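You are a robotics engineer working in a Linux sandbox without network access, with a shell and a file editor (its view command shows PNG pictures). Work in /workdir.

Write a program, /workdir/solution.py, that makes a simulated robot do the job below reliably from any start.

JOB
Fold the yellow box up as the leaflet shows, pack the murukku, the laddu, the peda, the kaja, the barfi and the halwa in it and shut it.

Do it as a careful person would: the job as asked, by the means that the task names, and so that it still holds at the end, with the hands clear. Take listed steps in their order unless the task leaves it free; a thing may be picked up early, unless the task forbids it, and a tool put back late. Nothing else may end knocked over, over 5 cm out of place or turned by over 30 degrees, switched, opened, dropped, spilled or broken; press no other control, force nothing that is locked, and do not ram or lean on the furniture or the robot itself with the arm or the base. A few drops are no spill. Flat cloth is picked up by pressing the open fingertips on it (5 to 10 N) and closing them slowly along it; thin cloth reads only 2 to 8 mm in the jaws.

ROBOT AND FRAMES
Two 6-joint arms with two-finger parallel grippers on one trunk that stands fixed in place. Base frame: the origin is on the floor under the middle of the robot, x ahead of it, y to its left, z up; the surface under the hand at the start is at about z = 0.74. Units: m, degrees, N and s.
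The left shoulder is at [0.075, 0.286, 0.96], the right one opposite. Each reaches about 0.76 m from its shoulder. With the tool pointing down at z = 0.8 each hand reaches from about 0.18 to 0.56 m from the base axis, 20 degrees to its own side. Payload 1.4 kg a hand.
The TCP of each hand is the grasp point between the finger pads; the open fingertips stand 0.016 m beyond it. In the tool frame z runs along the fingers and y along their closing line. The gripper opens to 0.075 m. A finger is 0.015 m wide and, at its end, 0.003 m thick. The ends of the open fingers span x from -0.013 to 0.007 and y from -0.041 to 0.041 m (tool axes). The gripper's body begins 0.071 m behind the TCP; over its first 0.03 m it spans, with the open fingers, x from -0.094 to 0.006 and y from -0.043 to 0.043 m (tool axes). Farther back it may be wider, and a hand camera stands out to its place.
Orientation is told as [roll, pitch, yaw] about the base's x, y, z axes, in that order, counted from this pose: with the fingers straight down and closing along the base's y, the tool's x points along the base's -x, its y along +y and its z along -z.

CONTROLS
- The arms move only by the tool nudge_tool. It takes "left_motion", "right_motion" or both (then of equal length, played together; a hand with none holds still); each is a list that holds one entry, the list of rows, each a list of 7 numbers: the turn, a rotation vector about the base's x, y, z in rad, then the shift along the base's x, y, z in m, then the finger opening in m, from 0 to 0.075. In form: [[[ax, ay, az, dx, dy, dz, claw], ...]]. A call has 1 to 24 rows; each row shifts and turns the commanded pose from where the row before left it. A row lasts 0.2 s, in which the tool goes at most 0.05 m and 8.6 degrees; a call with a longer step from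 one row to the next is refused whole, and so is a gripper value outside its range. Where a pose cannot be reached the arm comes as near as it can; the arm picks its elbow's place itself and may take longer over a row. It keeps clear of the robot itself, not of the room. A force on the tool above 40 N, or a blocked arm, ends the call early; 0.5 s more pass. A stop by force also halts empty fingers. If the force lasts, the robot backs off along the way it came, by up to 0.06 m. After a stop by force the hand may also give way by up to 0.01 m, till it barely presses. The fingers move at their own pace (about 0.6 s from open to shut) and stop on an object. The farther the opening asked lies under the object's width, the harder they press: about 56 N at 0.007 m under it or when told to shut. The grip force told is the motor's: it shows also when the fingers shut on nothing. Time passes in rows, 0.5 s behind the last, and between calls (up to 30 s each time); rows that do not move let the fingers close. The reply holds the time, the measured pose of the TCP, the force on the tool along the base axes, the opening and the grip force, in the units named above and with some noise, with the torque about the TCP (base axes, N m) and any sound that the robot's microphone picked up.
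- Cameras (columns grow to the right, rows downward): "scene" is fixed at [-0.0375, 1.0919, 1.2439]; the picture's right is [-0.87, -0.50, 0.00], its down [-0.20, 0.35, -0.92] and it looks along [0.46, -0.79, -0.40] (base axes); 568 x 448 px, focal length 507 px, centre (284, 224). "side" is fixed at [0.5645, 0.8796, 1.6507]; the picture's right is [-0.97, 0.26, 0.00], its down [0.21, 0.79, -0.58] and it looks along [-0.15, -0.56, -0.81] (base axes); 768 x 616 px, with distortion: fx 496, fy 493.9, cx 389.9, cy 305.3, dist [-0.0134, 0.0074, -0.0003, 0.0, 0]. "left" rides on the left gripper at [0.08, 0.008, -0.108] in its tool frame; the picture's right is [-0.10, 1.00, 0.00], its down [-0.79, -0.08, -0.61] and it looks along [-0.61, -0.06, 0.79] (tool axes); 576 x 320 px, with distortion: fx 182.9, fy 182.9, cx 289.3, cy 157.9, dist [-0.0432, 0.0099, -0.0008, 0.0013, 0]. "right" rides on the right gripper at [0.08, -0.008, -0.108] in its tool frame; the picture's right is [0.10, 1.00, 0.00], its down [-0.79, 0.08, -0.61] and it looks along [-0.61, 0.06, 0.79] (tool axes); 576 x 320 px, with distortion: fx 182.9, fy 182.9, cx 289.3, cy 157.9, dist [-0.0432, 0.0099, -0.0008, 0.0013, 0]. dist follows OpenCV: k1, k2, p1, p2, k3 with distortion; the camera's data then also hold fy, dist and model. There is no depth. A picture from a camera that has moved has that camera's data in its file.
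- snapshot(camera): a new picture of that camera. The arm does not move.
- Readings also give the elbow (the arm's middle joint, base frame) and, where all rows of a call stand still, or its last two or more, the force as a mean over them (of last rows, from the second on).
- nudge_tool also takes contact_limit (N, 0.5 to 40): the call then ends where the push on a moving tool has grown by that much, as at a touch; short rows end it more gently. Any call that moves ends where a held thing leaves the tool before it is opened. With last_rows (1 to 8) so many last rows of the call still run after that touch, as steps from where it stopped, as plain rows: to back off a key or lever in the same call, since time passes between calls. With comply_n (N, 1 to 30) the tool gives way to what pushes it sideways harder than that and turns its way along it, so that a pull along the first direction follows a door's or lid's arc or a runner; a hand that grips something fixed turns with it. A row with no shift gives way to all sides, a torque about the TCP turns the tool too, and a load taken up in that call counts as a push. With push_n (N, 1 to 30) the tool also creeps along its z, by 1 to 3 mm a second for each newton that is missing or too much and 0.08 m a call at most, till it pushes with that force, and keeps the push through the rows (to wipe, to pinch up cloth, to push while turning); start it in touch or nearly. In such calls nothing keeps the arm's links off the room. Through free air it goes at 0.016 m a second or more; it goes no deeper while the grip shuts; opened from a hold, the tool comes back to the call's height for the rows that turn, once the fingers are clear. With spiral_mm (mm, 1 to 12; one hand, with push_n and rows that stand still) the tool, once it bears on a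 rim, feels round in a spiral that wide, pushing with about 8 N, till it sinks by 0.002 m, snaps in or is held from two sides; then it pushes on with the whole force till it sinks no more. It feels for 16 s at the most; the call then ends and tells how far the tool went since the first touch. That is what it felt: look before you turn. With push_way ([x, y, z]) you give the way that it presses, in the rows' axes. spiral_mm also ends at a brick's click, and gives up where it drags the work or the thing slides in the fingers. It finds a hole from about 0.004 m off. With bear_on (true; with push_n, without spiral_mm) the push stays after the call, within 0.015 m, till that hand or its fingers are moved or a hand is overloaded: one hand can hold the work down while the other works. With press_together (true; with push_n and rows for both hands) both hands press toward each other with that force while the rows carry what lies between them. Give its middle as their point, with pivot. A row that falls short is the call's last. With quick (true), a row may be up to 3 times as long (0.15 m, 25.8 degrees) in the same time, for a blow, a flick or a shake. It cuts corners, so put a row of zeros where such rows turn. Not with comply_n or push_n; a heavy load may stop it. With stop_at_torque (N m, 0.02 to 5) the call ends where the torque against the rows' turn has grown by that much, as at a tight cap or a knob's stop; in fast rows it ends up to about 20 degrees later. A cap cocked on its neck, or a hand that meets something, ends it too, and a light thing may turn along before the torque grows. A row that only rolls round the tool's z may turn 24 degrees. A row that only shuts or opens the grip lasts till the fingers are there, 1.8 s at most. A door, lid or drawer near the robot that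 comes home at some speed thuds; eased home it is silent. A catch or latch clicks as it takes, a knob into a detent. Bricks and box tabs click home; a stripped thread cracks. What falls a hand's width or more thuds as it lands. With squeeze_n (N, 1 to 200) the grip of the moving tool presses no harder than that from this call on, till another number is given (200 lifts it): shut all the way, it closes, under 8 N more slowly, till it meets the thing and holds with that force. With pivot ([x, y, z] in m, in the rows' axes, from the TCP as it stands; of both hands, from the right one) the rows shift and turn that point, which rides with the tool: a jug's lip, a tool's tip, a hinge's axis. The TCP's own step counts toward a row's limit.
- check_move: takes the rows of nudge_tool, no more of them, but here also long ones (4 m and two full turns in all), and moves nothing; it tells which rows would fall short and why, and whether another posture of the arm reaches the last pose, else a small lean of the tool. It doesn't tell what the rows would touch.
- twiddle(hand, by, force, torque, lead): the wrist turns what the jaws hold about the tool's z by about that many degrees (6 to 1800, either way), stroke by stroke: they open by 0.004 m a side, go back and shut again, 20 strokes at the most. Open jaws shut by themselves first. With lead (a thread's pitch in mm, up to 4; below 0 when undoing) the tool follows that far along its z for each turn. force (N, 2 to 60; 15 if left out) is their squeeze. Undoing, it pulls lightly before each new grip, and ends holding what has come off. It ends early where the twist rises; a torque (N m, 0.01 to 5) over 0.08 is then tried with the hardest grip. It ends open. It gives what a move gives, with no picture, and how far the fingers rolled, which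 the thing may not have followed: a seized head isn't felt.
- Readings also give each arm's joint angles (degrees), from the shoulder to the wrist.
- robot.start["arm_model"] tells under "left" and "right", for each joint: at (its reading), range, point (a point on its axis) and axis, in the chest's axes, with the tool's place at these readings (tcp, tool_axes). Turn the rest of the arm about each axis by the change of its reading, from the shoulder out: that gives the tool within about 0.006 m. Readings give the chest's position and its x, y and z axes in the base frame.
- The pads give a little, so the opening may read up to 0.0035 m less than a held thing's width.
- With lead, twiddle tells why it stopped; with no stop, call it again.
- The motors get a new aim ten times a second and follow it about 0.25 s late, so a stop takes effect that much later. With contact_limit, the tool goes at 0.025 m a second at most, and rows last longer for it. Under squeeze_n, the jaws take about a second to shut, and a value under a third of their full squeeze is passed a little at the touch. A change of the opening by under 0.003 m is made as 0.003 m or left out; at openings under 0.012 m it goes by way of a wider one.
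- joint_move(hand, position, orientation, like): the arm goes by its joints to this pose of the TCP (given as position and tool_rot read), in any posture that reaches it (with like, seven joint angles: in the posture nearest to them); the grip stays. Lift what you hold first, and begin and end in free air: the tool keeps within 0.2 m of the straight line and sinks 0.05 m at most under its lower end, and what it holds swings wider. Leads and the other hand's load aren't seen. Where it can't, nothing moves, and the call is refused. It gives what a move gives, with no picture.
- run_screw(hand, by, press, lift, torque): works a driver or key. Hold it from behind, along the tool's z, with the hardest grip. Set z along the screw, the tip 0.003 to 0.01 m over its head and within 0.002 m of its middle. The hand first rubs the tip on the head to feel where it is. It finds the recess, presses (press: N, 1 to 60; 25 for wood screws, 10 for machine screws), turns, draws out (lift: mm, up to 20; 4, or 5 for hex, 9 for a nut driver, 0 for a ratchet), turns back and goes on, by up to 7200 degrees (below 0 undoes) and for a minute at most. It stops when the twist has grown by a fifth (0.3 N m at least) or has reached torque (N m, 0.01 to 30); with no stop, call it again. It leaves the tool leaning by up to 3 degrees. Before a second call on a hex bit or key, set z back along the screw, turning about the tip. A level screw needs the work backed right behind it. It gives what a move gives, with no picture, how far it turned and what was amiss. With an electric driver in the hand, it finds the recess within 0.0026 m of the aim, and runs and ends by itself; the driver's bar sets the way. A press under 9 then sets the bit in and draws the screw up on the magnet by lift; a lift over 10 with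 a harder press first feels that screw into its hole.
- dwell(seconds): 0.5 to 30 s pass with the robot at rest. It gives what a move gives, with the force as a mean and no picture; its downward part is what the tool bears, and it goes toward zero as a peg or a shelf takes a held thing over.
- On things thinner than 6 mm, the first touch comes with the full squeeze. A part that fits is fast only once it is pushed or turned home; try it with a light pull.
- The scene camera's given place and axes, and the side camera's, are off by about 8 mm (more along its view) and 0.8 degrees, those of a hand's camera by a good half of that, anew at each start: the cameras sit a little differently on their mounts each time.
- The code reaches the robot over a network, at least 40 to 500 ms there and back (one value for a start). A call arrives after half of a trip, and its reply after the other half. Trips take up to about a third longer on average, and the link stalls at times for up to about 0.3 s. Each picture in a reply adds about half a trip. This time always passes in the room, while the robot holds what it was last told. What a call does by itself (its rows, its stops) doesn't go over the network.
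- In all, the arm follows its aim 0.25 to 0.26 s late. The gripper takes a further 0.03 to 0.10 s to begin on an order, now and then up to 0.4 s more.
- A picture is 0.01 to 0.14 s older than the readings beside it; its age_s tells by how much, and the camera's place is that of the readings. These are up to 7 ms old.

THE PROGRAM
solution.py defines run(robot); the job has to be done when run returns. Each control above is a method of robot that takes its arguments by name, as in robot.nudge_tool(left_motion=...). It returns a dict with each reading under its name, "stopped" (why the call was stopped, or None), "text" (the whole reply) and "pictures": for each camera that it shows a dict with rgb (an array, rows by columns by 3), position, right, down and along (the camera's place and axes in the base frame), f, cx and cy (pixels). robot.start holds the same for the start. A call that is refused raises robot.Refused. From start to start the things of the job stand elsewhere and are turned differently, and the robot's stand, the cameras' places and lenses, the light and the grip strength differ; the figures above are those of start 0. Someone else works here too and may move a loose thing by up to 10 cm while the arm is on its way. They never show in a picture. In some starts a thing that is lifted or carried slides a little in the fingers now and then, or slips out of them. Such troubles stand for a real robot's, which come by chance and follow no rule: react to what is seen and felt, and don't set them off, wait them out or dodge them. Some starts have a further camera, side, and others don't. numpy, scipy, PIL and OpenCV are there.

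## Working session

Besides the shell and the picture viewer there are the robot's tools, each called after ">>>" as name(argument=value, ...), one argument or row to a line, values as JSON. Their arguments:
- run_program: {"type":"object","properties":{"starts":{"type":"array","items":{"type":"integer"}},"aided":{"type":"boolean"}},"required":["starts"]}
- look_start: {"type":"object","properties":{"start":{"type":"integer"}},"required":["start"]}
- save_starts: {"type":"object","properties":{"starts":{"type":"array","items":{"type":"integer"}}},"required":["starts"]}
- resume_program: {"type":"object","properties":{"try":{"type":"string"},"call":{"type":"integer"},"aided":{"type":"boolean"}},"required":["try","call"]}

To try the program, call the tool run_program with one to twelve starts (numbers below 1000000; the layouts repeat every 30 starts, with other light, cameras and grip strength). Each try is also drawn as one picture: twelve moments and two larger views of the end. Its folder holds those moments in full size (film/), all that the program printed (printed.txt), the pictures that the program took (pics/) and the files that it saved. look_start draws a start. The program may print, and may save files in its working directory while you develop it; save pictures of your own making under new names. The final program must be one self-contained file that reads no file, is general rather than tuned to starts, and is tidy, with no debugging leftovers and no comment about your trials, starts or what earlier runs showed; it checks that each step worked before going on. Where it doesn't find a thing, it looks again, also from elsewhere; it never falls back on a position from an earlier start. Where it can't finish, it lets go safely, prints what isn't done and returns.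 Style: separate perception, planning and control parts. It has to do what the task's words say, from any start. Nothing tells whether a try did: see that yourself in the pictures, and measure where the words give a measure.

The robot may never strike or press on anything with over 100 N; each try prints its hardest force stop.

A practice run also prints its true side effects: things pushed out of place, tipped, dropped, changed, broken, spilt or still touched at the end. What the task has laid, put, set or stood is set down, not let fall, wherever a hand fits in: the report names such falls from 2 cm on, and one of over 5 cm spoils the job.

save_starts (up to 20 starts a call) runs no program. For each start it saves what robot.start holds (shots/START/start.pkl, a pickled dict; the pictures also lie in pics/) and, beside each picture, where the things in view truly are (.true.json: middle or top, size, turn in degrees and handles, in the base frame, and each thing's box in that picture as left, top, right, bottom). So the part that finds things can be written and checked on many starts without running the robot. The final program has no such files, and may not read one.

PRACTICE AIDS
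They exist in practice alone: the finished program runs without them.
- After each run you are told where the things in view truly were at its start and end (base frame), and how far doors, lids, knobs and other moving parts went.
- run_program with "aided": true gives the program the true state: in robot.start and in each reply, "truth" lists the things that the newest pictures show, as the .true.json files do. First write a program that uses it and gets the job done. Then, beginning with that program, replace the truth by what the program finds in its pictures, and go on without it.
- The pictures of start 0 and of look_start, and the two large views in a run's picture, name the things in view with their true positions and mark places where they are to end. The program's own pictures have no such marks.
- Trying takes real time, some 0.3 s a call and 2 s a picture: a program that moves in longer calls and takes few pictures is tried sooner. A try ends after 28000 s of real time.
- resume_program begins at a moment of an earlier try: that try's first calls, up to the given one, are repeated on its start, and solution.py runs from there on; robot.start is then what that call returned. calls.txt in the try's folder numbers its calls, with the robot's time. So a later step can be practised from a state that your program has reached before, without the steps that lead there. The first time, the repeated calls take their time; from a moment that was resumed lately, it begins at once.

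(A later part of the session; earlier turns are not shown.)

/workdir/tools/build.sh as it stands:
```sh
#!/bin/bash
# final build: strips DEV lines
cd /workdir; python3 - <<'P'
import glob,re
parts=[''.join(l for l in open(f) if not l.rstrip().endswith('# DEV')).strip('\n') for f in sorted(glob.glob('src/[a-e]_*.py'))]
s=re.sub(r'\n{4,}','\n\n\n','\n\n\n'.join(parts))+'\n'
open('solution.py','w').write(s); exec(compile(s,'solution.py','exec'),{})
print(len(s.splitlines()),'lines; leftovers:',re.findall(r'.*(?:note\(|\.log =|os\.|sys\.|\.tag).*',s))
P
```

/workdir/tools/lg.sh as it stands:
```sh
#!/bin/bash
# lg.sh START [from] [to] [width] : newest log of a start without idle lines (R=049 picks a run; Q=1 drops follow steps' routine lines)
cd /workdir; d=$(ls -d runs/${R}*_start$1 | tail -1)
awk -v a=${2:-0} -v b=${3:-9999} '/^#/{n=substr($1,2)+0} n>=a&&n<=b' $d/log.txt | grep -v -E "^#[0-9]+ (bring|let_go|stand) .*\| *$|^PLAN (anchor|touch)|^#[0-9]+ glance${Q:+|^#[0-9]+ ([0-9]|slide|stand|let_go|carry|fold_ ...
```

>>> run_program(
  starts=[0,1,2,8],
  aided=true,
)

```text
start 0: the program ran to its end; ended at 1175 s after 525 calls; force stops 0; side effects: none; picture: runs/065_start0/film.png
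truly, at the start (base frame, m): yellow box middle [0.322, 0.145, 0.741], turned -96.0 degrees; murukku middle [0.346, -0.096, 0.753], turned -106.0 degrees; yellow box inside top [0.323, 0.144, 0.743], turned -96.0 degrees; laddu middle [0.344, -0.186, 0.761], turned -99.0 degrees; peda middle [0.432, -0.097, 0.753], turned -92.0 degrees; kaja middle [0.43, -0.187, 0.753], turned -85.0 degrees; barfi middle [0.518, -0.099, 0.753], turned -78.0 degrees; halwa middle [0.516, -0.189, 0.754], turned -71.0 degrees; yellow box right side middle [0.309, 0.023, 0.741], turned to 0.0 degrees (shut 90.0, open 0.0); pink tray middle [0.431, -0.142, 0.747], turned -91.0 degrees; yellow box right front ear middle [0.197, 0.035, 0.741], turned to -0.0 degrees (shut 90.0, open 0.0); yellow box front wall middle [0.21, 0.156, 0.741], turned to -0.0 degrees (shut 90.0, open 0.0); yellow box wall top middle [0.181, 0.159, 0.741], turned to -0.0 degrees (shut 90.0, open 0.0); yellow box inner wall middle [0.153, 0.162, 0.741], turned to -0.0 degrees (shut 90.0, open 0.0); yellow box right back ear middle [0.42, 0.012, 0.741], turned to 0.0 degrees (shut 90.0, open 0.0); dishcloth middle [0.356, -0.447, 0.759], its own corners [[0.314, -0.424, 0.741], [0.311, -0.503, 0.747], [0.453, -0.494, 0.742], [0.5, -0.372, 0.741]], 27% lying open
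truly, at the end (base frame, m): yellow box middle [0.339, 0.079, 0.741], turned -91.0 degrees; murukku middle [0.383, 0.078, 0.752], turned -92.0 degrees; yellow box inside top [0.341, 0.079, 0.743], turned -91.0 degrees; laddu middle [0.304, 0.025, 0.76], turned -67.0 degrees; peda middle [0.38, 0.136, 0.752], turned -66.0 degrees; kaja middle [0.374, 0.03, 0.752], turned -57.0 degrees; barfi middle [0.313, 0.134, 0.752], turned -67.0 degrees; halwa middle [0.307, 0.083, 0.753], turned -29.0 degrees; dishcloth middle [0.356, -0.447, 0.759], its own corners [[0.314, -0.424, 0.741], [0.311, -0.503, 0.747], [0.453, -0.494, 0.742], [0.5, -0.372, 0.741]], 27% lying open; yellow box left lid wing middle [0.342, 0.172, 0.772], turned to 88.1 degrees (shut 90.0, open 0.0); yellow box left side middle [0.34, 0.176, 0.767], turned to 90.6 degrees (shut 90.0, open 0.0); yellow box left front ear middle [0.256, 0.147, 0.767], turned to 89.6 degrees (shut 90.0, open 0.0); yellow box left back ear middle [0.423, 0.146, 0.767], turned to 89.6 degrees (shut 90.0, open 0.0); yellow box wall top middle [0.256, 0.081, 0.793], turned to 82.0 degrees (shut 90.0, open 0.0); yellow box lid middle [0.344, 0.079, 0.792], turned to 91.1 degrees (shut 90.0, open 0.0); pink tray middle [0.431, -0.142, 0.747], turned -91.0 degrees
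truly, parts that move: yellow box right side turns from 90 (shut) to 0 (open) degrees: 0 at the start, 0 to 158.9 on the way, 90 at the end; yellow box right front ear turns from 90 (shut) to 0 (open) degrees: -0 at the start, -70.7 to 172 on the way, 89.6 at the end; yellow box front wall turns from 90 (shut) to 0 (open) degrees: -0 at the start, -0 to 90.7 on the way, 89.5 at the end; yellow box wall top turns from 90 (shut) to 0 (open) degrees: -0 at the start, -0 to 98.1 on the way, 82 at the end; yellow box inner wall turns from 90 (shut) to 0 (open) degrees: -0 at the start, -0 to 108.2 on the way, 97.2 at the end; yellow box right back ear turns from 90 (shut) to 0 (open) degrees: 0 at the start, -70.7 to 163.7 on the way, 96.1 at the end; yellow box left side turns from 90 (shut) to 0 (open) degrees: 0 at the start, 0 to 156 on the way, 90.6 at the end; yellow box left front ear turns from 90 (shut) to 0 (open) degrees: -0 at the start, -60.9 to 164.1 on the way, 89.6 at the end

start 1: the program ran to its end; ended at 1413 s after 706 calls; force stops 0; side effects: none; picture: runs/065_start1/film.png
truly, at the start (base frame, m): yellow box middle [0.296, 0.237, 0.741], turned -68.0 degrees; murukku middle [0.344, 0.005, 0.753], turned -105.0 degrees; yellow box inside top [0.298, 0.238, 0.743], turned -68.0 degrees; laddu middle [0.344, -0.085, 0.761], turned -98.0 degrees; peda middle [0.43, 0.005, 0.753], turned -91.0 degrees; kaja middle [0.43, -0.085, 0.753], turned -84.0 degrees; barfi middle [0.516, 0.005, 0.753], turned -77.0 degrees; halwa middle [0.516, -0.085, 0.754], turned -70.0 degrees; yellow box right side middle [0.341, 0.123, 0.741], turned to 0.0 degrees (shut 90.0, open 0.0); yellow box right back ear middle [0.445, 0.165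, 0.741], turned to 0.0 degrees (shut 90.0, open 0.0); yellow box back wall middle [0.401, 0.278, 0.741], turned to -0.0 degrees (shut 90.0, open 0.0); yellow box right front ear middle [0.237, 0.082, 0.741], turned to -0.0 degrees (shut 90.0, open 0.0); yellow box front wall middle [0.192, 0.196, 0.741], turned to -0.0 degrees (shut 90.0, open 0.0); yellow box wall top middle [0.165, 0.185, 0.741], turned to -0.0 degrees (shut 90.0, open 0.0); yellow box right lid wing middle [0.545, 0.215, 0.741], turned to 0.0 degrees (shut 90.0, open 0.0); dishcloth middle [0.356, -0.347, 0.759], its own corners [[0.314, -0.324, 0.741], [0.311, -0.403, 0.747], [0.453, -0.394, 0.742], [0.5, -0.272, 0.741]], 27% lying open
truly, at the end (base frame, m): yellow box middle [0.335, 0.189, 0.741], turned -92.0 degrees; murukku middle [0.307, 0.188, 0.752], turned -76.0 degrees; yellow box inside top [0.337, 0.189, 0.743], turned -92.0 degrees; laddu middle [0.31, 0.243, 0.76], turned -51.0 degrees; peda middle [0.38, 0.185, 0.752], turned -45.0 degrees; kaja middle [0.308, 0.134, 0.752], turned -94.0 degrees; barfi middle [0.38, 0.232, 0.759], turned -45.0 degrees; halwa middle [0.378, 0.133, 0.753], turned -56.0 degrees; yellow box left lid wing middle [0.34, 0.282, 0.771], turned to 88.1 degrees (shut 90.0, open 0.0); yellow box left side middle [0.338, 0.285, 0.767], turned to 90.9 degrees (shut 90.0, open 0.0); dishcloth middle [0.356, -0.347, 0.759], its own corners [[0.314, -0.324, 0.741], [0.311, -0.403, 0.747], [0.453, -0.394, 0.742], [0.5, -0.272, 0.741]], 27% lying open; yellow box left front ear middle [0.254, 0.258, 0.767], turned to 89.6 degrees (shut 90.0, open 0.0); yellow box wall top middle [0.252, 0.191, 0.793], turned to 82.6 degrees (shut 90.0, open 0.0); yellow box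 lid middle [0.34, 0.189, 0.791], turned to 91.1 degrees (shut 90.0, open 0.0); yellow box left back ear middle [0.42, 0.255, 0.767], turned to 89.6 degrees (shut 90.0, open 0.0); yellow box lid flap middle [0.259, 0.191, 0.769], turned to 89.2 degrees (shut 90.0, open 0.0)
truly, parts that move: yellow box right side turns from 90 (shut) to 0 (open) degrees: 0 at the start, 0 to 159.6 on the way, 90.5 at the end; yellow box right back ear turns from 90 (shut) to 0 (open) degrees: 0 at the start, -73.5 to 154.3 on the way, 89.6 at the end; yellow box back wall turns from 90 (shut) to 0 (open) degrees: -0 at the start, -2.2 to 90.5 on the way, 89.9 at the end; yellow box right front ear turns from 90 (shut) to 0 (open) degrees: -0 at the start, -73.6 to 164.7 on the way, 89.6 at the end; yellow box front wall turns from 90 (shut) to 0 (open) degrees: -0 at the start, -0 to 90.5 on the way, 89.5 at the end; yellow box wall top turns from 90 (shut) to 0 (open) degrees: -0 at the start, -0 to 97.7 on the way, 82.6 at the end; yellow box right lid wing turns from 90 (shut) to 0 (open) degrees: 0 at the start, 0 to 105.8 on the way, 88 at the end; yellow box left side turns from 90 (shut) to 0 (open) degrees: 0 at the start, 0 to 160.3 on the way, 90.9 at the end
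Trying again: the front wall still lies flat
Trying again: the move was stopped: stopped in row 7 (left hand): the arm was blocked; the commanded pose is now the measured one
Trying again: the box is not where it was
Trying again: the box is not where it was
Trying again: the box is not where it was
Trying again: the box is not where it was
Trying again: the box is not where it was

start 2: the program ran to its end; ended at 1321 s after 643 calls; force stops 0; side effects: none; picture: runs/065_start2/film.png
truly, at the start (base frame, m): yellow box middle [0.44, 0.181, 0.741], turned -91.0 degrees; murukku middle [0.446, -0.048, 0.753], turned -103.0 degrees; yellow box inside top [0.442, 0.181, 0.743], turned -91.0 degrees; laddu middle [0.448, -0.138, 0.761], turned -96.0 degrees; peda middle [0.531, -0.045, 0.753], turned -89.0 degrees; kaja middle [0.534, -0.135, 0.753], turned -82.0 degrees; barfi middle [0.617, -0.043, 0.753], turned -75.0 degrees; halwa middle [0.62, -0.133, 0.754], turned -68.0 degrees; yellow box right front ear middle [0.325, 0.061, 0.741], turned to -0.0 degrees (shut 90.0, open 0.0); yellow box wall top middle [0.299, 0.184, 0.741], turned to -0.0 degrees (shut 90.0, open 0.0); yellow box front wall middle [0.328, 0.183, 0.741], turned to -0.0 degrees (shut 90.0, open 0.0); yellow box inner wall middle [0.271, 0.184, 0.741], turned to -0.0 degrees (shut 90.0, open 0.0); yellow box right side middle [0.437, 0.058, 0.741], turned to 0.0 degrees (shut 90.0, open 0.0); yellow box left front ear middle [0.33, 0.305, 0.741], turned to -0.0 degrees (shut 90.0, open 0.0); pink tray middle [0.533, -0.09, 0.747], turned -88.0 degrees; yellow box left side middle [0.443, 0.303, 0.741], turned to 0.0 degrees (shut 90.0, open 0.0)
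truly, at the end (base frame, m): yellow box middle [0.317, 0.138, 0.741], turned -95.0 degrees; murukku middle [0.357, 0.137, 0.752], turned -79.0 degrees; yellow box inside top [0.319, 0.138, 0.743], turned -95.0 degrees; laddu middle [0.288, 0.192, 0.76], turned 8.0 degrees; peda middle [0.354, 0.08, 0.752], turned -93.0 degrees; kaja middle [0.278, 0.087, 0.752], turned -84.0 degrees; barfi middle [0.363, 0.192, 0.752], turned -45.0 degrees; halwa middle [0.29, 0.141, 0.753], turned -5.0 degrees; yellow box left lid wing middle [0.327, 0.23, 0.775], turned to 88.1 degrees (shut 90.0, open 0.0); yellow box left side middle [0.325, 0.234, 0.767], turned to 90.4 degrees (shut 90.0, open 0.0); yellow box left front ear middle [0.239, 0.211, 0.767], turned to 89.6 degrees (shut 90.0, open 0.0); dishcloth middle [0.456, -0.397, 0.759], its own corners [[0.414, -0.374, 0.741], [0.411, -0.453, 0.747], [0.553, -0.444, 0.742], [0.6, -0.322, 0.741]], 27% lying open; yellow box wall top middle [0.234, 0.144, 0.793], turned to 83.8 degrees (shut 90.0, open 0.0); yellow box left back ear middle [0.406, 0.199, 0.767], turned to 89.5 degrees (shut 90.0, open 0.0); yellow box lid middle [0.323, 0.137, 0.795], turned to 90.0 degrees (shut 90.0, open 0.0); yellow box lid flap middle [0.242, 0.144, 0.775], turned to 89.6 degrees (shut 90.0, open 0.0)
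truly, parts that move: yellow box right front ear turns from 90 (shut) to 0 (open) degrees: -0 at the start, -70.2 to 172 on the way, 89.6 at the end; yellow box wall top turns from 90 (shut) to 0 (open) degrees: -0 at the start, -0 to 98 on the way, 83.8 at the end; yellow box front wall turns from 90 (shut) to 0 (open) degrees: -0 at the start, -0 to 90.9 on the way, 89.5 at the end; yellow box inner wall turns from 90 (shut) to 0 (open) degrees: -0 at the start, -0 to 112.7 on the way, 95.3 at the end; yellow box right side turns from 90 (shut) to 0 (open) degrees: 0 at the start, 0 to 158.8 on the way, 90 at the end; yellow box left front ear turns from 90 (shut) to 0 (open) degrees: -0 at the start, -54.1 to 167.3 on the way, 89.6 at the end; yellow box left side turns from 90 (shut) to 0 (open) degrees: 0 at the start, 0 to 154 on the way, 90.4 at the end; yellow box right back ear turns from 90 (shut) to 0 (open) degrees: 0 at the start, -70.2 to 154.3 on the way, 89.5 at the end
Trying again: the move was stopped: stopped in row 4 (left hand): the held thing left the tool; the commanded pose is now the measured one

start 8: the program ran to its end; ended at 597 s after 310 calls; force stops 0; side effects: none; picture: runs/065_start8/film.png
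truly, at the start (base frame, m): yellow box middle [0.361, 0.054, 0.741], turned -96.0 degrees; murukku middle [0.359, -0.191, 0.753], turned -108.0 degrees; yellow box inside top [0.362, 0.054, 0.743], turned -96.0 degrees; laddu middle [0.354, -0.28, 0.761], turned -101.0 degrees; peda middle [0.445, -0.196, 0.753], turned -94.0 degrees; kaja middle [0.44, -0.285, 0.753], turned -87.0 degrees; barfi middle [0.531, -0.201, 0.753], turned -80.0 degrees; halwa middle [0.526, -0.29, 0.754], turned -73.0 degrees; yellow box right front ear middle [0.236, -0.055, 0.741], turned to -0.0 degrees (shut 90.0, open 0.0); yellow box front wall middle [0.249, 0.066, 0.741], turned to -0.0 degrees (shut 90.0, open 0.0); yellow box wall top middle [0.22, 0.069, 0.741], turned to -0.0 degrees (shut 90.0, open 0.0); yellow box right side middle [0.348, -0.067, 0.741], turned to 0.0 degrees (shut 90.0, open 0.0); yellow box inner wall middle [0.192, 0.072, 0.741], turned to -0.0 degrees (shut 90.0, open 0.0); pink tray middle [0.443, -0.241, 0.747], turned -93.0 degrees; yellow box left front ear middle [0.262, 0.188, 0.741], turned to -0.0 degrees (shut 90.0, open 0.0); yellow box right back ear middle [0.459, -0.079, 0.741], turned to 0.0 degrees (shut 90.0, open 0.0)
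truly, at the end (base frame, m): yellow box middle [0.429, 0.043, 0.742], turned -83.0 degrees; murukku middle [0.359, -0.191, 0.753], turned -108.0 degrees; yellow box inside top [0.43, 0.044, 0.743], turned -83.0 degrees; laddu middle [0.354, -0.28, 0.761], turned -101.0 degrees; peda middle [0.445, -0.196, 0.753], turned -94.0 degrees; kaja middle [0.44, -0.285, 0.753], turned -87.0 degrees; barfi middle [0.531, -0.201, 0.753], turned -80.0 degrees; halwa middle [0.526, -0.29, 0.754], turned -73.0 degrees; dishcloth middle [0.356, -0.547, 0.759], its own corners [[0.314, -0.524, 0.741], [0.311, -0.603, 0.747], [0.453, -0.594, 0.742], [0.5, -0.472, 0.741]], 27% lying open; pink tray middle [0.443, -0.241, 0.747], turned -93.0 degrees; yellow box left front ear middle [0.308, 0.141, 0.767], turned to -33.0 degrees (shut 90.0, open 0.0); yellow box left side middle [0.416, 0.139, 0.767], turned to 90.6 degrees (shut 90.0, open 0.0); yellow box left back ear middle [0.521, 0.168, 0.767], turned to -33.0 degrees (shut 90.0, open 0.0); snack box leaflet middle [0.621, 0.518, 0.873], turned -98.0 degrees; yellow box right front ear middle [0.338, -0.041, 0.766], turned to 54.2 degrees (shut 90.0, open 0.0); yellow box right side middle [0.441, -0.052, 0.767], turned to 91.7 degrees (shut 90.0, open 0.0)
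truly, parts that move: yellow box right front ear turns from 90 (shut) to 0 (open) degrees: -0 at the start, -71.1 to 94 on the way, 54.2 at the end; yellow box front wall turns from 90 (shut) to 0 (open) degrees: -0 at the start, -0 to -0 on the way, 0 at the end; yellow box wall top turns from 90 (shut) to 0 (open) degrees: -0 at the start, -0 to -0 on the way, 0 at the end; yellow box right side turns from 90 (shut) to 0 (open) degrees: 0 at the start, 0 to 158.9 on the way, 91.7 at the end; yellow box inner wall turns from 90 (shut) to 0 (open) degrees: -0 at the start, -0 to -0 on the way, 0 at the end; yellow box left front ear turns from 90 (shut) to 0 (open) degrees: -0 at the start, -69.6 to -0 on the way, -33 at the end; yellow box right back ear turns from 90 (shut) to 0 (open) degrees: 0 at the start, -71.1 to 0 on the way, -34.3 at the end; yellow box left side turns from 90 (shut) to 0 (open) degrees: 0 at the start, 0 to 158.5 on the way, 90.6 at the end
GAVE UP fold the right front ear it did not work, though tried again and again
```

```bash
cd /workdir; for s in 0 1 2 8; do echo "== $s"; grep -E "DONE|FAIL|WRONG|NONE|ALARM|STOP|GAVE|wide" runs/065_start$s/log.txt | cut -c1-170 | sed 's/ real=.*//' ; done
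```

```text
== 0
#31 DONE find t=53
#99 DONE raise the right side t=192
#152 DONE raise the left side t=294
#187 DONE fold the right front ear t=369
#208 DONE fold the left front ear t=414
#246 DONE fold the right back ear t=492
#266 DONE fold the left back ear t=534
#343 LOOK 419/444 437,127,-1 e -4,0,0 lbe=80(-5) rbe=88(-8) WRONG
#343 DONE roll the front wall over t=708
#364 DONE raise the back wall t=761
#386 DONE fold the wings t=829
#400 DONE fold the tuck flap t=871
#461 DONE pack the sweets t=1034
#478 LOOK 408/487 334,80,0 e 0,0,0 bw=88 l=56(+3) lw=57(-33) rw=61(-28) WRONG
#500 LOOK 390/472 334,79,0 e 1,0,-1 bw=90 l=70(+1) lw=70(-20) rw=69(-20) WRONG
#523 LOOK 529/593 337,79,-1 e 2,0,0 bw=88 l=91(+0) tf=73(-17) lw=83(-6) rfe=84(-6) rw=83(-5) WRONG
#523 DONE shut the lid t=1166
== 1
#18 STOP bring the move was stopped: row 15 (row 15: the arm would meet the robot's body; short by 0.01 m and 0.0 degrees) | 
#32 DONE find t=44
#130 DONE raise the right side t=223
#243 DONE raise the left side t=421
#279 DONE fold the right front ear t=487
#300 DONE fold the left front ear t=526
#333 DONE fold the right back ear t=586
#354 DONE fold the left back ear t=624
#374 FAIL the front wall still lies flat
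#441 STOP pinch_home the move was stopped: stopped in row 7 (left hand): the arm was blocked; the commanded pose is now the measured one | 444,227,2 t5 bw=-2 iw=98 wt=82
#441 FAIL the move was stopped: stopped in row 7 (left hand): the arm was blocked; the commanded pose is now the measured one
#450 DONE roll the front wall over t=830
#468 DONE raise the back wall t=881
#490 DONE fold the wings t=930
#504 DONE fold the tuck flap t=965
#542 ALARM 90,69,6 true 1,-2,1
#545 FAIL the box is not where it was
#570 ALARM 96,55,22 true 1,-11,-4
#573 FAIL the box is not where it was
#599 ALARM 86,64,21 true 0,-10,-4
#602 FAIL the box is not where it was
#608 LOOK 309/343 349,220,6 e 2,0,0 fw=85(-4) rfe=80(-10) WRONG
#625 LOOK 289/347 347,220,7 e 0,0,0 lfe=82(-8) WRONG
#629 DONE pack the sweets t=1250
#656 LOOK 343/402 335,192,0 e 5,0,1 bw=95 l=64(-4) lw=68(-22) rw=72(-18) WRONG
#661 ALARM 268,182,7 true 0,0,0
#661 FAIL the box is not where it was
#692 LOOK 436/471 339,192,-1 e 8,0,1 bw=93 l=86(-5) tf=70 lw=83(-5) rw=83(-5) WRONG
#697 ALARM 277,254,8 true 0,0,0
#697 FAIL the box is not where it was
#704 LOOK 380/469 333,193,0 e 2,1,1 tf=73(-17) WRONG
#704 DONE shut the lid t=1405
== 2
#30 DONE find t=37
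#112 DONE raise the right side t=198
#192 DONE raise the left side t=348
#281 DONE fold the right front ear t=525
#335 DONE fold the left front ear t=632
#371 DONE fold the right back ear t=698
#391 DONE fold the left back ear t=735
#457 DONE roll the front wall over t=880
#476 DONE raise the back wall t=926
#508 DONE fold the wings t=1005
#522 DONE fold the tuck flap t=1044
#591 DONE pack the sweets t=1220
#618 LOOK 410/515 328,139,-3 e 3,0,0 bw=93 l=57(-2) lfe=85(-5) lw=67(-23) rw=66(-24) WRONG
#632 STOP tuck_in the move was stopped: stopped in row 4 (left hand): the held thing left the tool; the commanded pose is now the measured one | 319,138,-4 l=90 tf=90
#632 FAIL the move was stopped: stopped in row 4 (left hand): the held thing left the tool; the commanded pose is now the measured
#641 LOOK 424/508 323,136,-4 e -1,-4,1 bw=86 l=93(+3) tf=66(-23) rw=84(-4) WRONG
#641 DONE shut the lid t=1313
== 8
#31 DONE find t=42
#85 DONE raise the right side t=147
#137 DONE raise the left side t=244
GAVE UP fold the right front ear it did not work, though tried again and again
```

View /workdir/runs/065_start2/film.png

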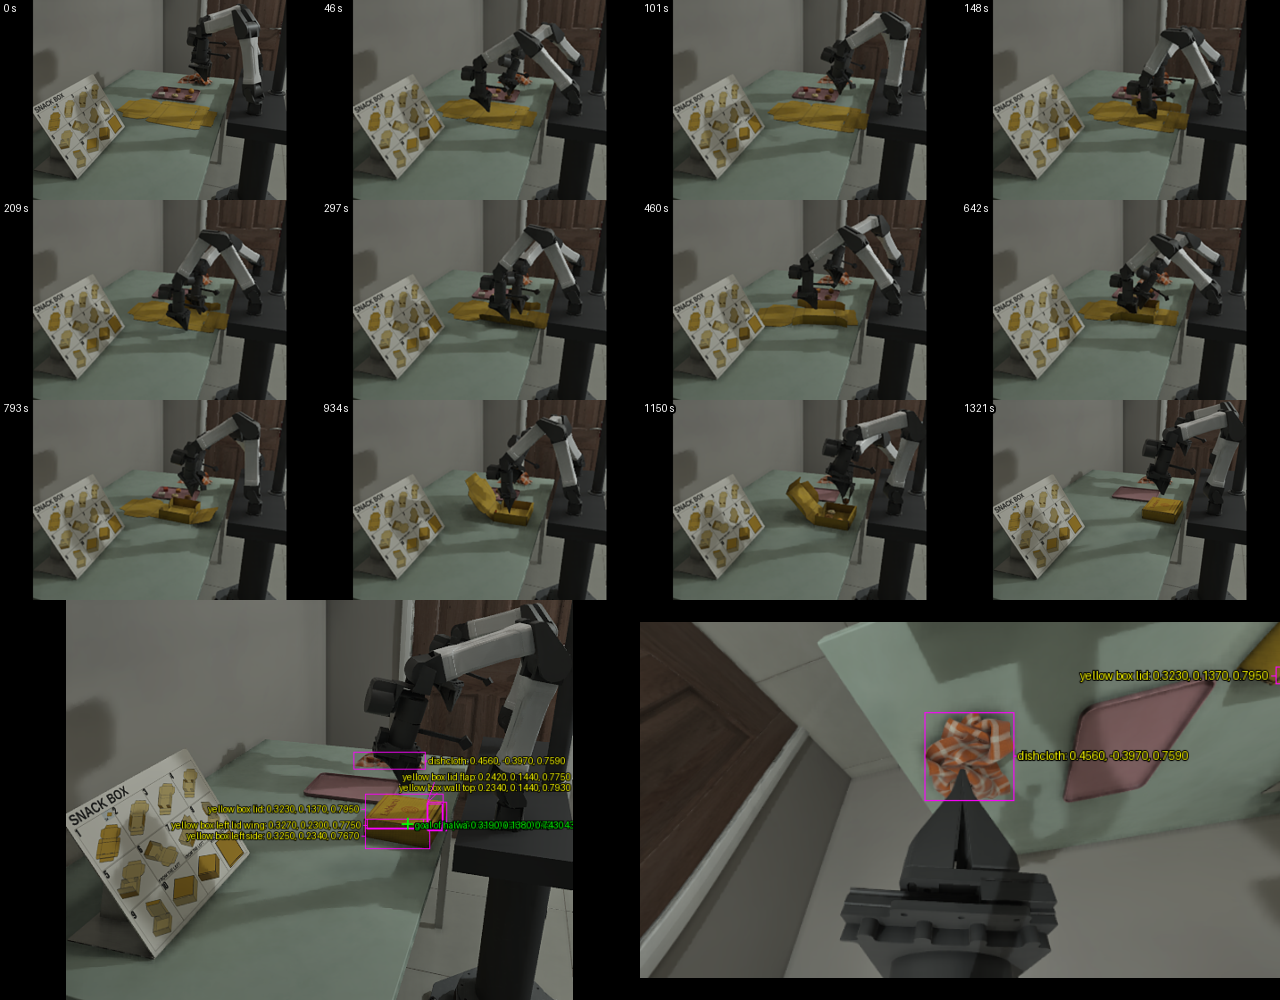

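```bash
cd /workdir && grep -h "DONE shut\|GAVE" -B1 runs/065_start*/log.txt | grep real; ls -la --time-style=full-iso runs/065_start*/film.png | cut -c30-; R=065 tools/lg.sh 8 137 215 190
```

```text
#523 DONE shut the lid t=1166 real=1282 cpu=108
#704 DONE shut the lid t=1405 real=1473 cpu=109
#641 DONE shut the lid t=1313 real=1436 cpu=110
415 1970-01-01 00:00:00.000000000 +0000 runs/065_start0/film.png
329 1970-01-01 00:00:00.000000000 +0000 runs/065_start1/film.png
430 1970-01-01 00:00:00.000000000 +0000 runs/065_start2/film.png
763 1970-01-01 00:00:00.000000000 +0000 runs/065_start8/film.png
#137 LOOK 369/424 365,55,-6 e 0,-1,0 ls=90(-1) lfe=-34(-1) lbe=-33(+0)
#137 DONE raise the left side t=244 real=250 cpu=19
PLAN fold the right front ear r30:0.40 l197:1.00 gap 58
PLAN slide the box l2:0.98 r2:0.98 gap 45
#143 slide l 69,55,4 e -1,6,0 F -5,1,6 r 80,-45,4 e -6,-2,-1 F -5,-2,6 | 407,54,-4 
#144 slide l 69,55,4 e 3,5,-1 F -5,2,5 r 80,-45,4 e -1,-3,-1 F -4,-2,7 | 412,52,-4 
#145 slide l 69,55,4 e 5,4,0 F -1,3,7 r 80,-45,4 e 0,-4,-1 F -5,-4,5 | 413,52,-4 
#146 slide l 69,55,4 e 5,4,0 F -2,3,8 r 80,-45,4 e 1,-4,-1 F -2,-2,5
#147 slide l 69,55,4 e 5,4,0 F 1,3,9 r 80,-45,4 e 1,-3,-1 F -3,-3,5
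#148 slide l 69,55,74 e 2,1,1 F -1,0,-2 r 80,-45,74 e 1,0,-1 F 0,-2,-1
#152 LOOK 357/382 417,53,-4 e 0,0,0 
PLAN fold the right front ear r30:0.85 l195:1.00 gap 45
#158 hold_down l -20,50,3 e -2,1,2 F -1,2,17
#159 6/53 t1.5 r -126,-128,11 e -1,4,1 F 2,0,-1 | rfe=-25 
#160 13/53 t1.0 r -136,-105,11 e 4,4,2 F -2,-2,1 | rfe=3 
#161 20/53 t0.5 r -133,-78,14 e 4,2,1 F -1,-2,-0 | rfe=30 
#162 28/53 t0.0 r -116,-58,20 e -3,-4,-2 F -2,-3,0 | rfe=47 rs=93 
#163 37/53 t0.5 r -100,-50,26 e -21,-16,-9 F -6,-3,0
#164 37/53 t4.0 r -100,-50,26 e -16,-18,-9 F -7,-4,1 | 415,53,-3 
#165 37/53 t4.0 r -100,-50,26 e -15,-18,-9 F -7,-3,0 | 416,54,-3 
#166 37/53 t4.0 r -100,-50,26 e -15,-18,-9 F -6,-3,0 | 416,54,-2 
#167 37/53 t4.0 r -100,-50,26 e -14,-18,-9 F -6,-3,0 | rfe=48 
#168 37/53 t4.0 r -100,-50,26 e -13,-18,-9 F -6,-3,0 | 417,54,-2 
#169 fold_ear r -126,-128,76 e 1,2,0 F 1,0,-1 | rfe=17 rs=92 
#174 LOOK 365/399 421,56,-2 e 0,1,0 rs=91(-1) rfe=16(-0)
PLAN fold the right front ear r30:0.85 l199:1.00 gap 80
#180 hold_down l 60,50,3 e -1,1,2 F -2,2,17
#181 6/40 t1.5 r -134,-81,14 e 5,5,3 F -1,-2,0 | rfe=29 
#182 15/40 t0.4 r -116,-58,20 e -2,-6,-1 F -1,-2,2 | rfe=48 rs=93 
#183 24/40 t1.0 r -100,-50,26 e -21,-17,-7 F -6,-4,2
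#184 24/40 t4.0 r -100,-50,26 e -17,-20,-8 F -7,-4,2 | 419,54,-1 
#185 24/40 t4.0 r -100,-50,26 e -16,-21,-8 F -7,-3,1
#186 24/40 t4.0 r -100,-50,26 e -15,-21,-8 F -7,-5,1 | 420,54,-1 
#187 fold_ear r -136,-104,76 e 1,2,0 F 0,0,-2 | rfe=18 rs=92 
#192 LOOK 369/393 425,55,-1 e 0,0,0 rs=91(-1) rfe=17(-1)
PLAN fold the right front ear r30:0.85 l197:1.00 gap 58
#198 hold_down l 20,50,3 e -1,0,1 F -2,1,16
#199 6/40 t1.5 r -134,-80,14 e 8,5,4 F -1,-2,1 | rfe=32 
#200 15/40 t0.4 r -116,-58,20 e -2,-6,-1 F -3,-3,1 | rfe=48 rs=93 
#201 24/40 t1.0 r -100,-50,26 e -21,-18,-8 F -7,-4,2
#202 24/40 t4.0 r -100,-50,26 e -15,-21,-8 F -8,-4,1 | 423,54,0 
#203 24/40 t4.0 r -100,-50,26 e -14,-21,-8 F -7,-4,0 | 424,54,0 
#204 24/40 t4.0 r -100,-50,26 e -14,-21,-8 F -6,-4,0 | 424,55,0 
#205 24/40 t4.0 r -100,-50,26 e -13,-21,-8 F -7,-4,-1
#206 24/40 t4.0 r -100,-50,26 e -13,-21,-8 F -7,-3,0
#207 fold_ear r -136,-104,75 e 3,2,0 F 0,0,-1 | rfe=18 
#209 bring l -37,9,138 e 0,0,-1 F 1,-1,1 | rs=92 
#212 LOOK 372/398 429,56,0 e 1,0,1 rs=91(-1) rfe=17(-1)
PLAN fold the right front ear r30:0.85 l199:1.00 gap 80
```

```bash
cd /workdir && sed -n '/^class Planner/,/    def pack/p' src/c_steps.py; sed -n '1,/^TUCK/p' src/c_steps.py
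```

```text
class Planner:
    """Chooses the hands and their paths for each step. A plan holds the working hand first, then the helping one."""

    def __init__(self, hands):
        self.hands = hands
        self.pairs = [hands, hands[::-1]]
        self.fixed, self.tray, self.tray_edge = [], [], None

    def furnish(self, tray=None, leaflet=None):
        """Take note of where the tray and the leaflet are."""
        if tray is not None:
            self.tray = [Block(tray, TRAY * [-0.51, -0.51, 0.0], TRAY * [0.51, 0.51, 1.0]), Block(tray, [-0.115, -0.07, 0.0], [0.115, 0.075, 0.04])]
            self.tray_edge = apply(tray, TRAY * [[-0.5, 0.5, 0.0], [0.5, 0.5, 0.0]])[:, 1].max()
        if leaflet is not None:
            self.fixed = [Block(np.eye(4), [leaflet[0] - 0.01, leaflet[1] - 0.005, 0.7], [1.0, 1.2, 1.02])]

    def blocks(self, box=None, without=()):
        return self.fixed + self.tray + (panel_blocks(box, without) if box else [])

    def places(self, box, x, reluctance):
        """Poses for the box about this far ahead and just clear of the tray, best first. Its own pose is among them."""
        def gaps(poses):
            shape = Box(poses, box.angles if box.angles["left side"] > 60.0 else {})
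            balls = np.pad(shape.edges(slice(None, None, 3))[0], ((0, 0), (0, 0), (0, 1)))
            beside = np.where(balls[..., 2] < TABLE_Z + 0.045, balls[..., 1] - self.tray_edge, 1.0)
            return np.min([beside] + [block.gaps(balls) for block in self.fixed], (0, 2))

        ys, rated = np.arange(0.0, 0.4, 0.004), []
        for ahead, yaw in itertools.product((0.0, -0.015, 0.015, -0.03, 0.03), (0.0, -10.0, 10.0)):
            poses = shift(x + ahead, ys, TABLE_Z) @ turn(Z, yaw)
            rated += list(poses[gaps(poses) > 0.026][:13:6])
        rated += [box.pose] * bool(gaps(box.pose[None])[0] > 0.0)
        return sorted(rated, key=lambda pose: abs(pose[0, 3] - x) / 0.015 + abs(pose[1, 3]) / 0.03 + abs(bearing(*pose[:2, 0])) / 7.0
                      - reluctance * (pose is box.pose) + 4.0 * self.hands[0].variety * DICE.random())[:24]

    def views(self, box, targets, wish):
        """Poses from which the cameras see their targets. The wish gives the left hand's lean, yaw and distance."""
        ahead, left, yaw, distance = grid(*(value + step * np.arange(-2, 3) for value, step in zip(wish, (10, 10, 20))),
                                          wish[3] * np.array([1.0, 1.2, 1.4]))
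        costs = ((ahead - wish[0]) ** 2 + (left - wish[1]) ** 2 + (yaw - wish[2]) ** 2 / 4) / 600 + 2.0 * distance / wish[3]
        options = []
        for hand, target in zip(self.hands, targets):
            sight = hand.arm.eye[:3, 3] + np.outer(distance, unit([-0.36, 0.0, 1.0]))
            poses = shift(*target) @ leaning(ahead, hand.side * left, hand.side * yaw) @ shift(*-sight.T)
            options.append(Options(hand, np.stack([poses, shift(z=-0.03) @ poses], 1), costs, self.blocks(box)))
        return {hand: path[0] for hand, path in best_pair([options, options[::-1]], "look").items()}

    def slide(self, box, target):
        """Both hands stand on the flat card and slide it."""
        options = []
        for hand in self.hands:
            spots = [(u, 0.05) for u in (-0.06, -0.02, 0.02, 0.06)]
            if box.angles[hand.name + " side"] < 3.0:
                spots = [(-0.12, 0.075), (-0.04, 0.12), (0.02, 0.12)]
            poses, costs = press_poses(box.pose, np.array(spots) * [1, hand.side])
            costs += 3.0 * np.abs(apply(inverse(box.pose), poses[:, :3, 3])[:, 0] - 0.02)
            free = Options(hand, poses[:, None], costs, self.blocks(box), keep=500)
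            paths = np.concatenate([free.paths, target @ inverse(box.pose) @ free.paths], 1)
            options.append(Options(hand, paths, 1.0 - free.scores, self.blocks()))
        return best_pair([options, options[::-1]], "slide the box")

    def carry(self, box, target):
        """Both hands come in from the sides, take the box between them and go out again at the target."""
        options, move = [], target @ inverse(box.pose)
        ahead, left, yaw = grid((0, 12, 24, 34, 42), (8, 16, 24), (-60, -30, 0, 30, 60))
        for hand in self.hands:
            inward = -hand.side * box.pose[:3, 1]
            axes = box.pose @ leaning(ahead, -hand.side * left, yaw)
            touch = placed(axes, apply(box.pose, [0.0, hand.side * 0.098, 0.036]) - bulge(axes, inward) * inward)
            aside = shift(*(-0.022 * inward)) @ touch
            options.append(Options(hand, np.stack([aside, touch, move @ touch, move @ aside], 1), 1.0 + axes[:, 2, 2], self.blocks()))
        return best_pair([options], "move the box")

    def with_hold(self, box, stroke, costs, force, touched, spots, swept=()):
        """Options for one hand to make one of the stroke's paths and for the other to hold the floor down on one of the spots."""
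        holds, awkward = press_poses(box.pose, spots)
        return [(Options(worker, stroke.poses, costs, self.blocks(box, touched), stroke.grips, force),
                 Options(helper, holds[:, None], awkward, [*self.blocks(box), *swept], force=-HOLD * Z)) for worker, helper in self.pairs]

    def raise_side(self, box, name):
        side, ahead, choices = side_of(name), np.arange(0.0, 31.0, 5.0), []
        for along in (-0.015, -0.05):
            stroke = side_stroke(box, name, (box.pose @ shift(along) @ leaning(ahead, -2.0 * side))[:, None], 0.0, 140.0)
            stroke = Stroke(stroke.poses[:, SIDE_KEYS], *(part[SIDE_KEYS] for part in stroke[1:]))
            stroke.poses[:, 1:4] = rocking(box, name, along)
            stroke.poses[:, 0] = shift(*(0.007 * side * box.pose[:3, 1])) @ stroke.poses[:, 1]
            spots = [(along + offset, -side * 0.025) for offset in (-0.025, 0.0, 0.025)]
            choices += self.with_hold(box, stroke, ahead / 60, 6.0 * stroke.ways + stroke.forces, (name,), spots)
        return best_pair(choices, "raise the " + name)

    def fold_ear(self, box, name, last):
        """The finger has to lean outward: a push near the ear's top would tip the side in and jam the ear."""
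        side = side_of(name)
        ahead, left, yaw = grid((0, 12, 24, 34), (6, 12, 18, 24, 30), range(-150, 151, 25))
        axes = (box.pose @ leaning(ahead, -side * left, yaw))[:, None]
        ways = box.frame(name, np.arange(2.0, 40.0, 4.0))[:, :3, 2] * [1, 1, 0]
        overhangs = (bulge(axes, ways, 0.04) - bulge(axes, ways))[..., 0].max(1) > -0.001
        costs = np.where(overhangs & (box.angles[name] < 40.0), np.inf, 3.0 * (1.0 + axes[:, 0, 2, 2]))
        stroke = ear_stroke(box, name, axes, last)
        spots = [(u, -side * v) for u in (-0.06, -0.02, 0.02, 0.06) for v in (0.02, 0.05)]
        return best_pair(self.with_hold(box, stroke, costs, 2.0 * stroke.ways, (name, Box.PARENT[name]), spots), "fold the " + name)

    def tip_over(self, box):
        """One hand takes the box by a front ear and tips it over the front wall's hinge."""
        hinge, options = box.frame("front wall", 0.0), []
        moves = hinge @ turn(Y, np.linspace(0.0, 50.0, 11)) @ inverse(hinge)
        pinches = np.concatenate([box.frame(hand.name + " front ear") @ pinch_poses(
            [(r, -hand.side * 0.017) for r in (0.03, 0.044)], hand.side * 90 + np.arange(-45, 46, 15)) for hand in self.hands])
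        for hand in self.hands:
            free = Options(hand, pinches[:, None] @ shift(z=np.array([0.0, -0.06])), np.zeros(len(pinches)), self.blocks(box), 0.034)
            costs = 0.5 * (3.0 + free.paths[:, 0, 2, 2]) - free.scores
            options.append(Options(hand, moves @ free.paths[:, :1], costs, self.blocks(), force=-6.0 * Z))
        return best_one(options, "tip the box")

    def roll_front(self, box):
        left, yaw, across = grid((-8, -4, 0, 4, 8), (-90, 90), (-0.054, -0.024, 0.0, 0.024, 0.054))
        axes = (box.pose @ shift(y=across) @ leaning(2.0, left, yaw))[:, None]
        stroke = front_stroke(box, axes, [(0, 0, 0, 0, 0, 0, 0)] + ROLL, 0.0)
        stroke.poses[:, 0, :3, 3] -= 0.012 * box.pose[:3, 0]
        stroke.poses[:, 200:, 2, 3] += 0.012
        spots = [(u, v) for u in (0.005, 0.035) for v in (-0.065, -0.045, -0.025, 0.025, 0.045, 0.065)]
        swept = [panel_block(box.folded({"front wall": 90.0, "wall top": top}), "inner wall") for top in range(-15, 106, 20)]
        return best_pair(self.with_hold(box, stroke, np.abs(left) / 12 + np.abs(across), 3.5 * stroke.ways + stroke.forces,
                                        FRONT + ("left front ear", "right front ear"), spots, swept), "roll the front wall")

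    def lift_lid(self, box, target):
        """One hand draws the box to the target by its front wall and tilts it; the other reaches under a wing."""
        moved, choices = box.at(target), []
        ahead, left, yaw = grid((0, 8, 16, 24, 32), (45, 55, 65, 75), (-20, 0, 20))
        totals = np.r_[23.0, np.linspace(23.0, 130.0, 9)]
        held = lid_course(box.at(np.array([box.pose, target, tilted(target, 17.0)])), np.array([7.0, 130.0, 7.0]))
        pinches = box.frame("front wall", 90.0) @ shift(z=0.0034) @ pinch_poses(
            [(0.027, t) for t in np.linspace(-0.072, 0.072, 9)], 180.0 + np.arange(-50, 51, 10))
        for worker, helper in self.pairs:
            axes = target @ leaning(0.0, -worker.side * left) @ turn(-Y, ahead) @ turn(Z, yaw)
            stroke = lid_stroke(moved, axes[:, None], worker.side, totals)
            stroke.poses[:, 0] = stroke.poses[:, 0] @ shift(z=-0.06)
            blocks = self.blocks(lid_course(moved, np.maximum(totals, 31.0)), (worker.name + " wing", "lid"))
            choices.append((Options(worker, stroke.poses, (ahead + 75 - left) / 70, blocks, 0.0, 2.0 * stroke.ways),
                            Options(helper, held.pose @ inverse(box.pose) @ pinches[:, None], 0.5 * (1.0 + pinches[:, 2, 2]),
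                                    self.blocks(held, FRONT + ("left front ear", "right front ear")), 0.04)))
        return best_pair(choices, "lift the lid")

    def crease_wings(self, box):
        """Both wings are bitten at once, so that neither hand turns the box."""
        options = []
        for hand in self.hands:
            name = hand.name + " wing"
            paths, costs = bites(box, name, -hand.side * np.array([0.08, 0.1, 0.12]), -hand.side * np.arange(-40, 51, 10), 108.0)
            options.append(Options(hand, paths, costs, self.blocks(box, (name, "lid")), BITE))
        return best_pair([options], "crease the wings")

    def crease_tuck(self, box):
        """One hand bites the tuck flap while the other holds the front wall."""
        paths, costs = bites(box, "tuck flap", (-0.04, 0.0, 0.04), np.arange(-60, 61, 15), 122.0)
        pinches = box.frame("front wall", 90.0) @ shift(z=0.0034) @ pinch_poses(
            [(0.027, t) for t in np.linspace(-0.072, 0.072, 9)], 180.0 + np.arange(-50, 51, 10))
        return best_pair([(Options(worker, paths, costs, self.blocks(box, ("tuck flap", "lid")), BITE),
                           Options(helper, pinches[:, None] @ shift(z=np.array([-0.05, 0.0])), 0.5 * (1.0 + pinches[:, 2, 2]),
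                                   self.blocks(box, FRONT + ("left front ear", "right front ear")), 0.04))
                          for worker, helper in self.pairs], "crease the tuck flap")

    def pack(self, box, loose, packed):
# A push on a flap: the poses, the way of the push, the force that goes with it besides, and the openings.
Stroke = collections.namedtuple("Stroke", "poses ways forces grips")

FRONT = ("front wall", "wall top", "inner wall")
LATCHED = {"front wall": 90.0, "wall top": 81.0, "inner wall": 99.0, "left front ear": 90.0, "right front ear": 90.0}
HOLD, PIN = 15.0, 18.0      # N with which one hand holds the floor down, and against a hard push
SIDE_KEYS = [0, 0, 0, 0, 14, 35, 60, 90, 115, 140]      # the angles of a side at which the hands' room is checked
# Keys of the front wall's way up and over the ears; see front_stroke.
ROLL = [(85, 8, 7, 1, 1, 0, 0), (90, 14, 13, 1, 1.5, 0, 0), (90, 50, 13, 1, 2, 0, 0.04), (88, 78, 13, 0.5, 0, 2, 0.06),
        (88, 90, 30, 0.5, 0, 2, 0.048), (89, 90, 57, 0, 0, 2, 0.033)]
BITE = np.r_[0.064, 0.064, 0.026, np.zeros(7), 0.026, 0.026]                # the openings along the path of a bite
# The tuck flap's way in: the angles of lid and flap, mm from the flap's hinge, the share of the lean, N ahead and N down.
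TUCK = np.array([(48, 49, 25, 1.0, 0.0, 0.0), (58, 54, 25, 1.0, 0.0, 0.0), (67, 64, 25, 1.0, 0.0, 1.0), (68, 90, 25, 1.0, 2.5, 1.0),
```

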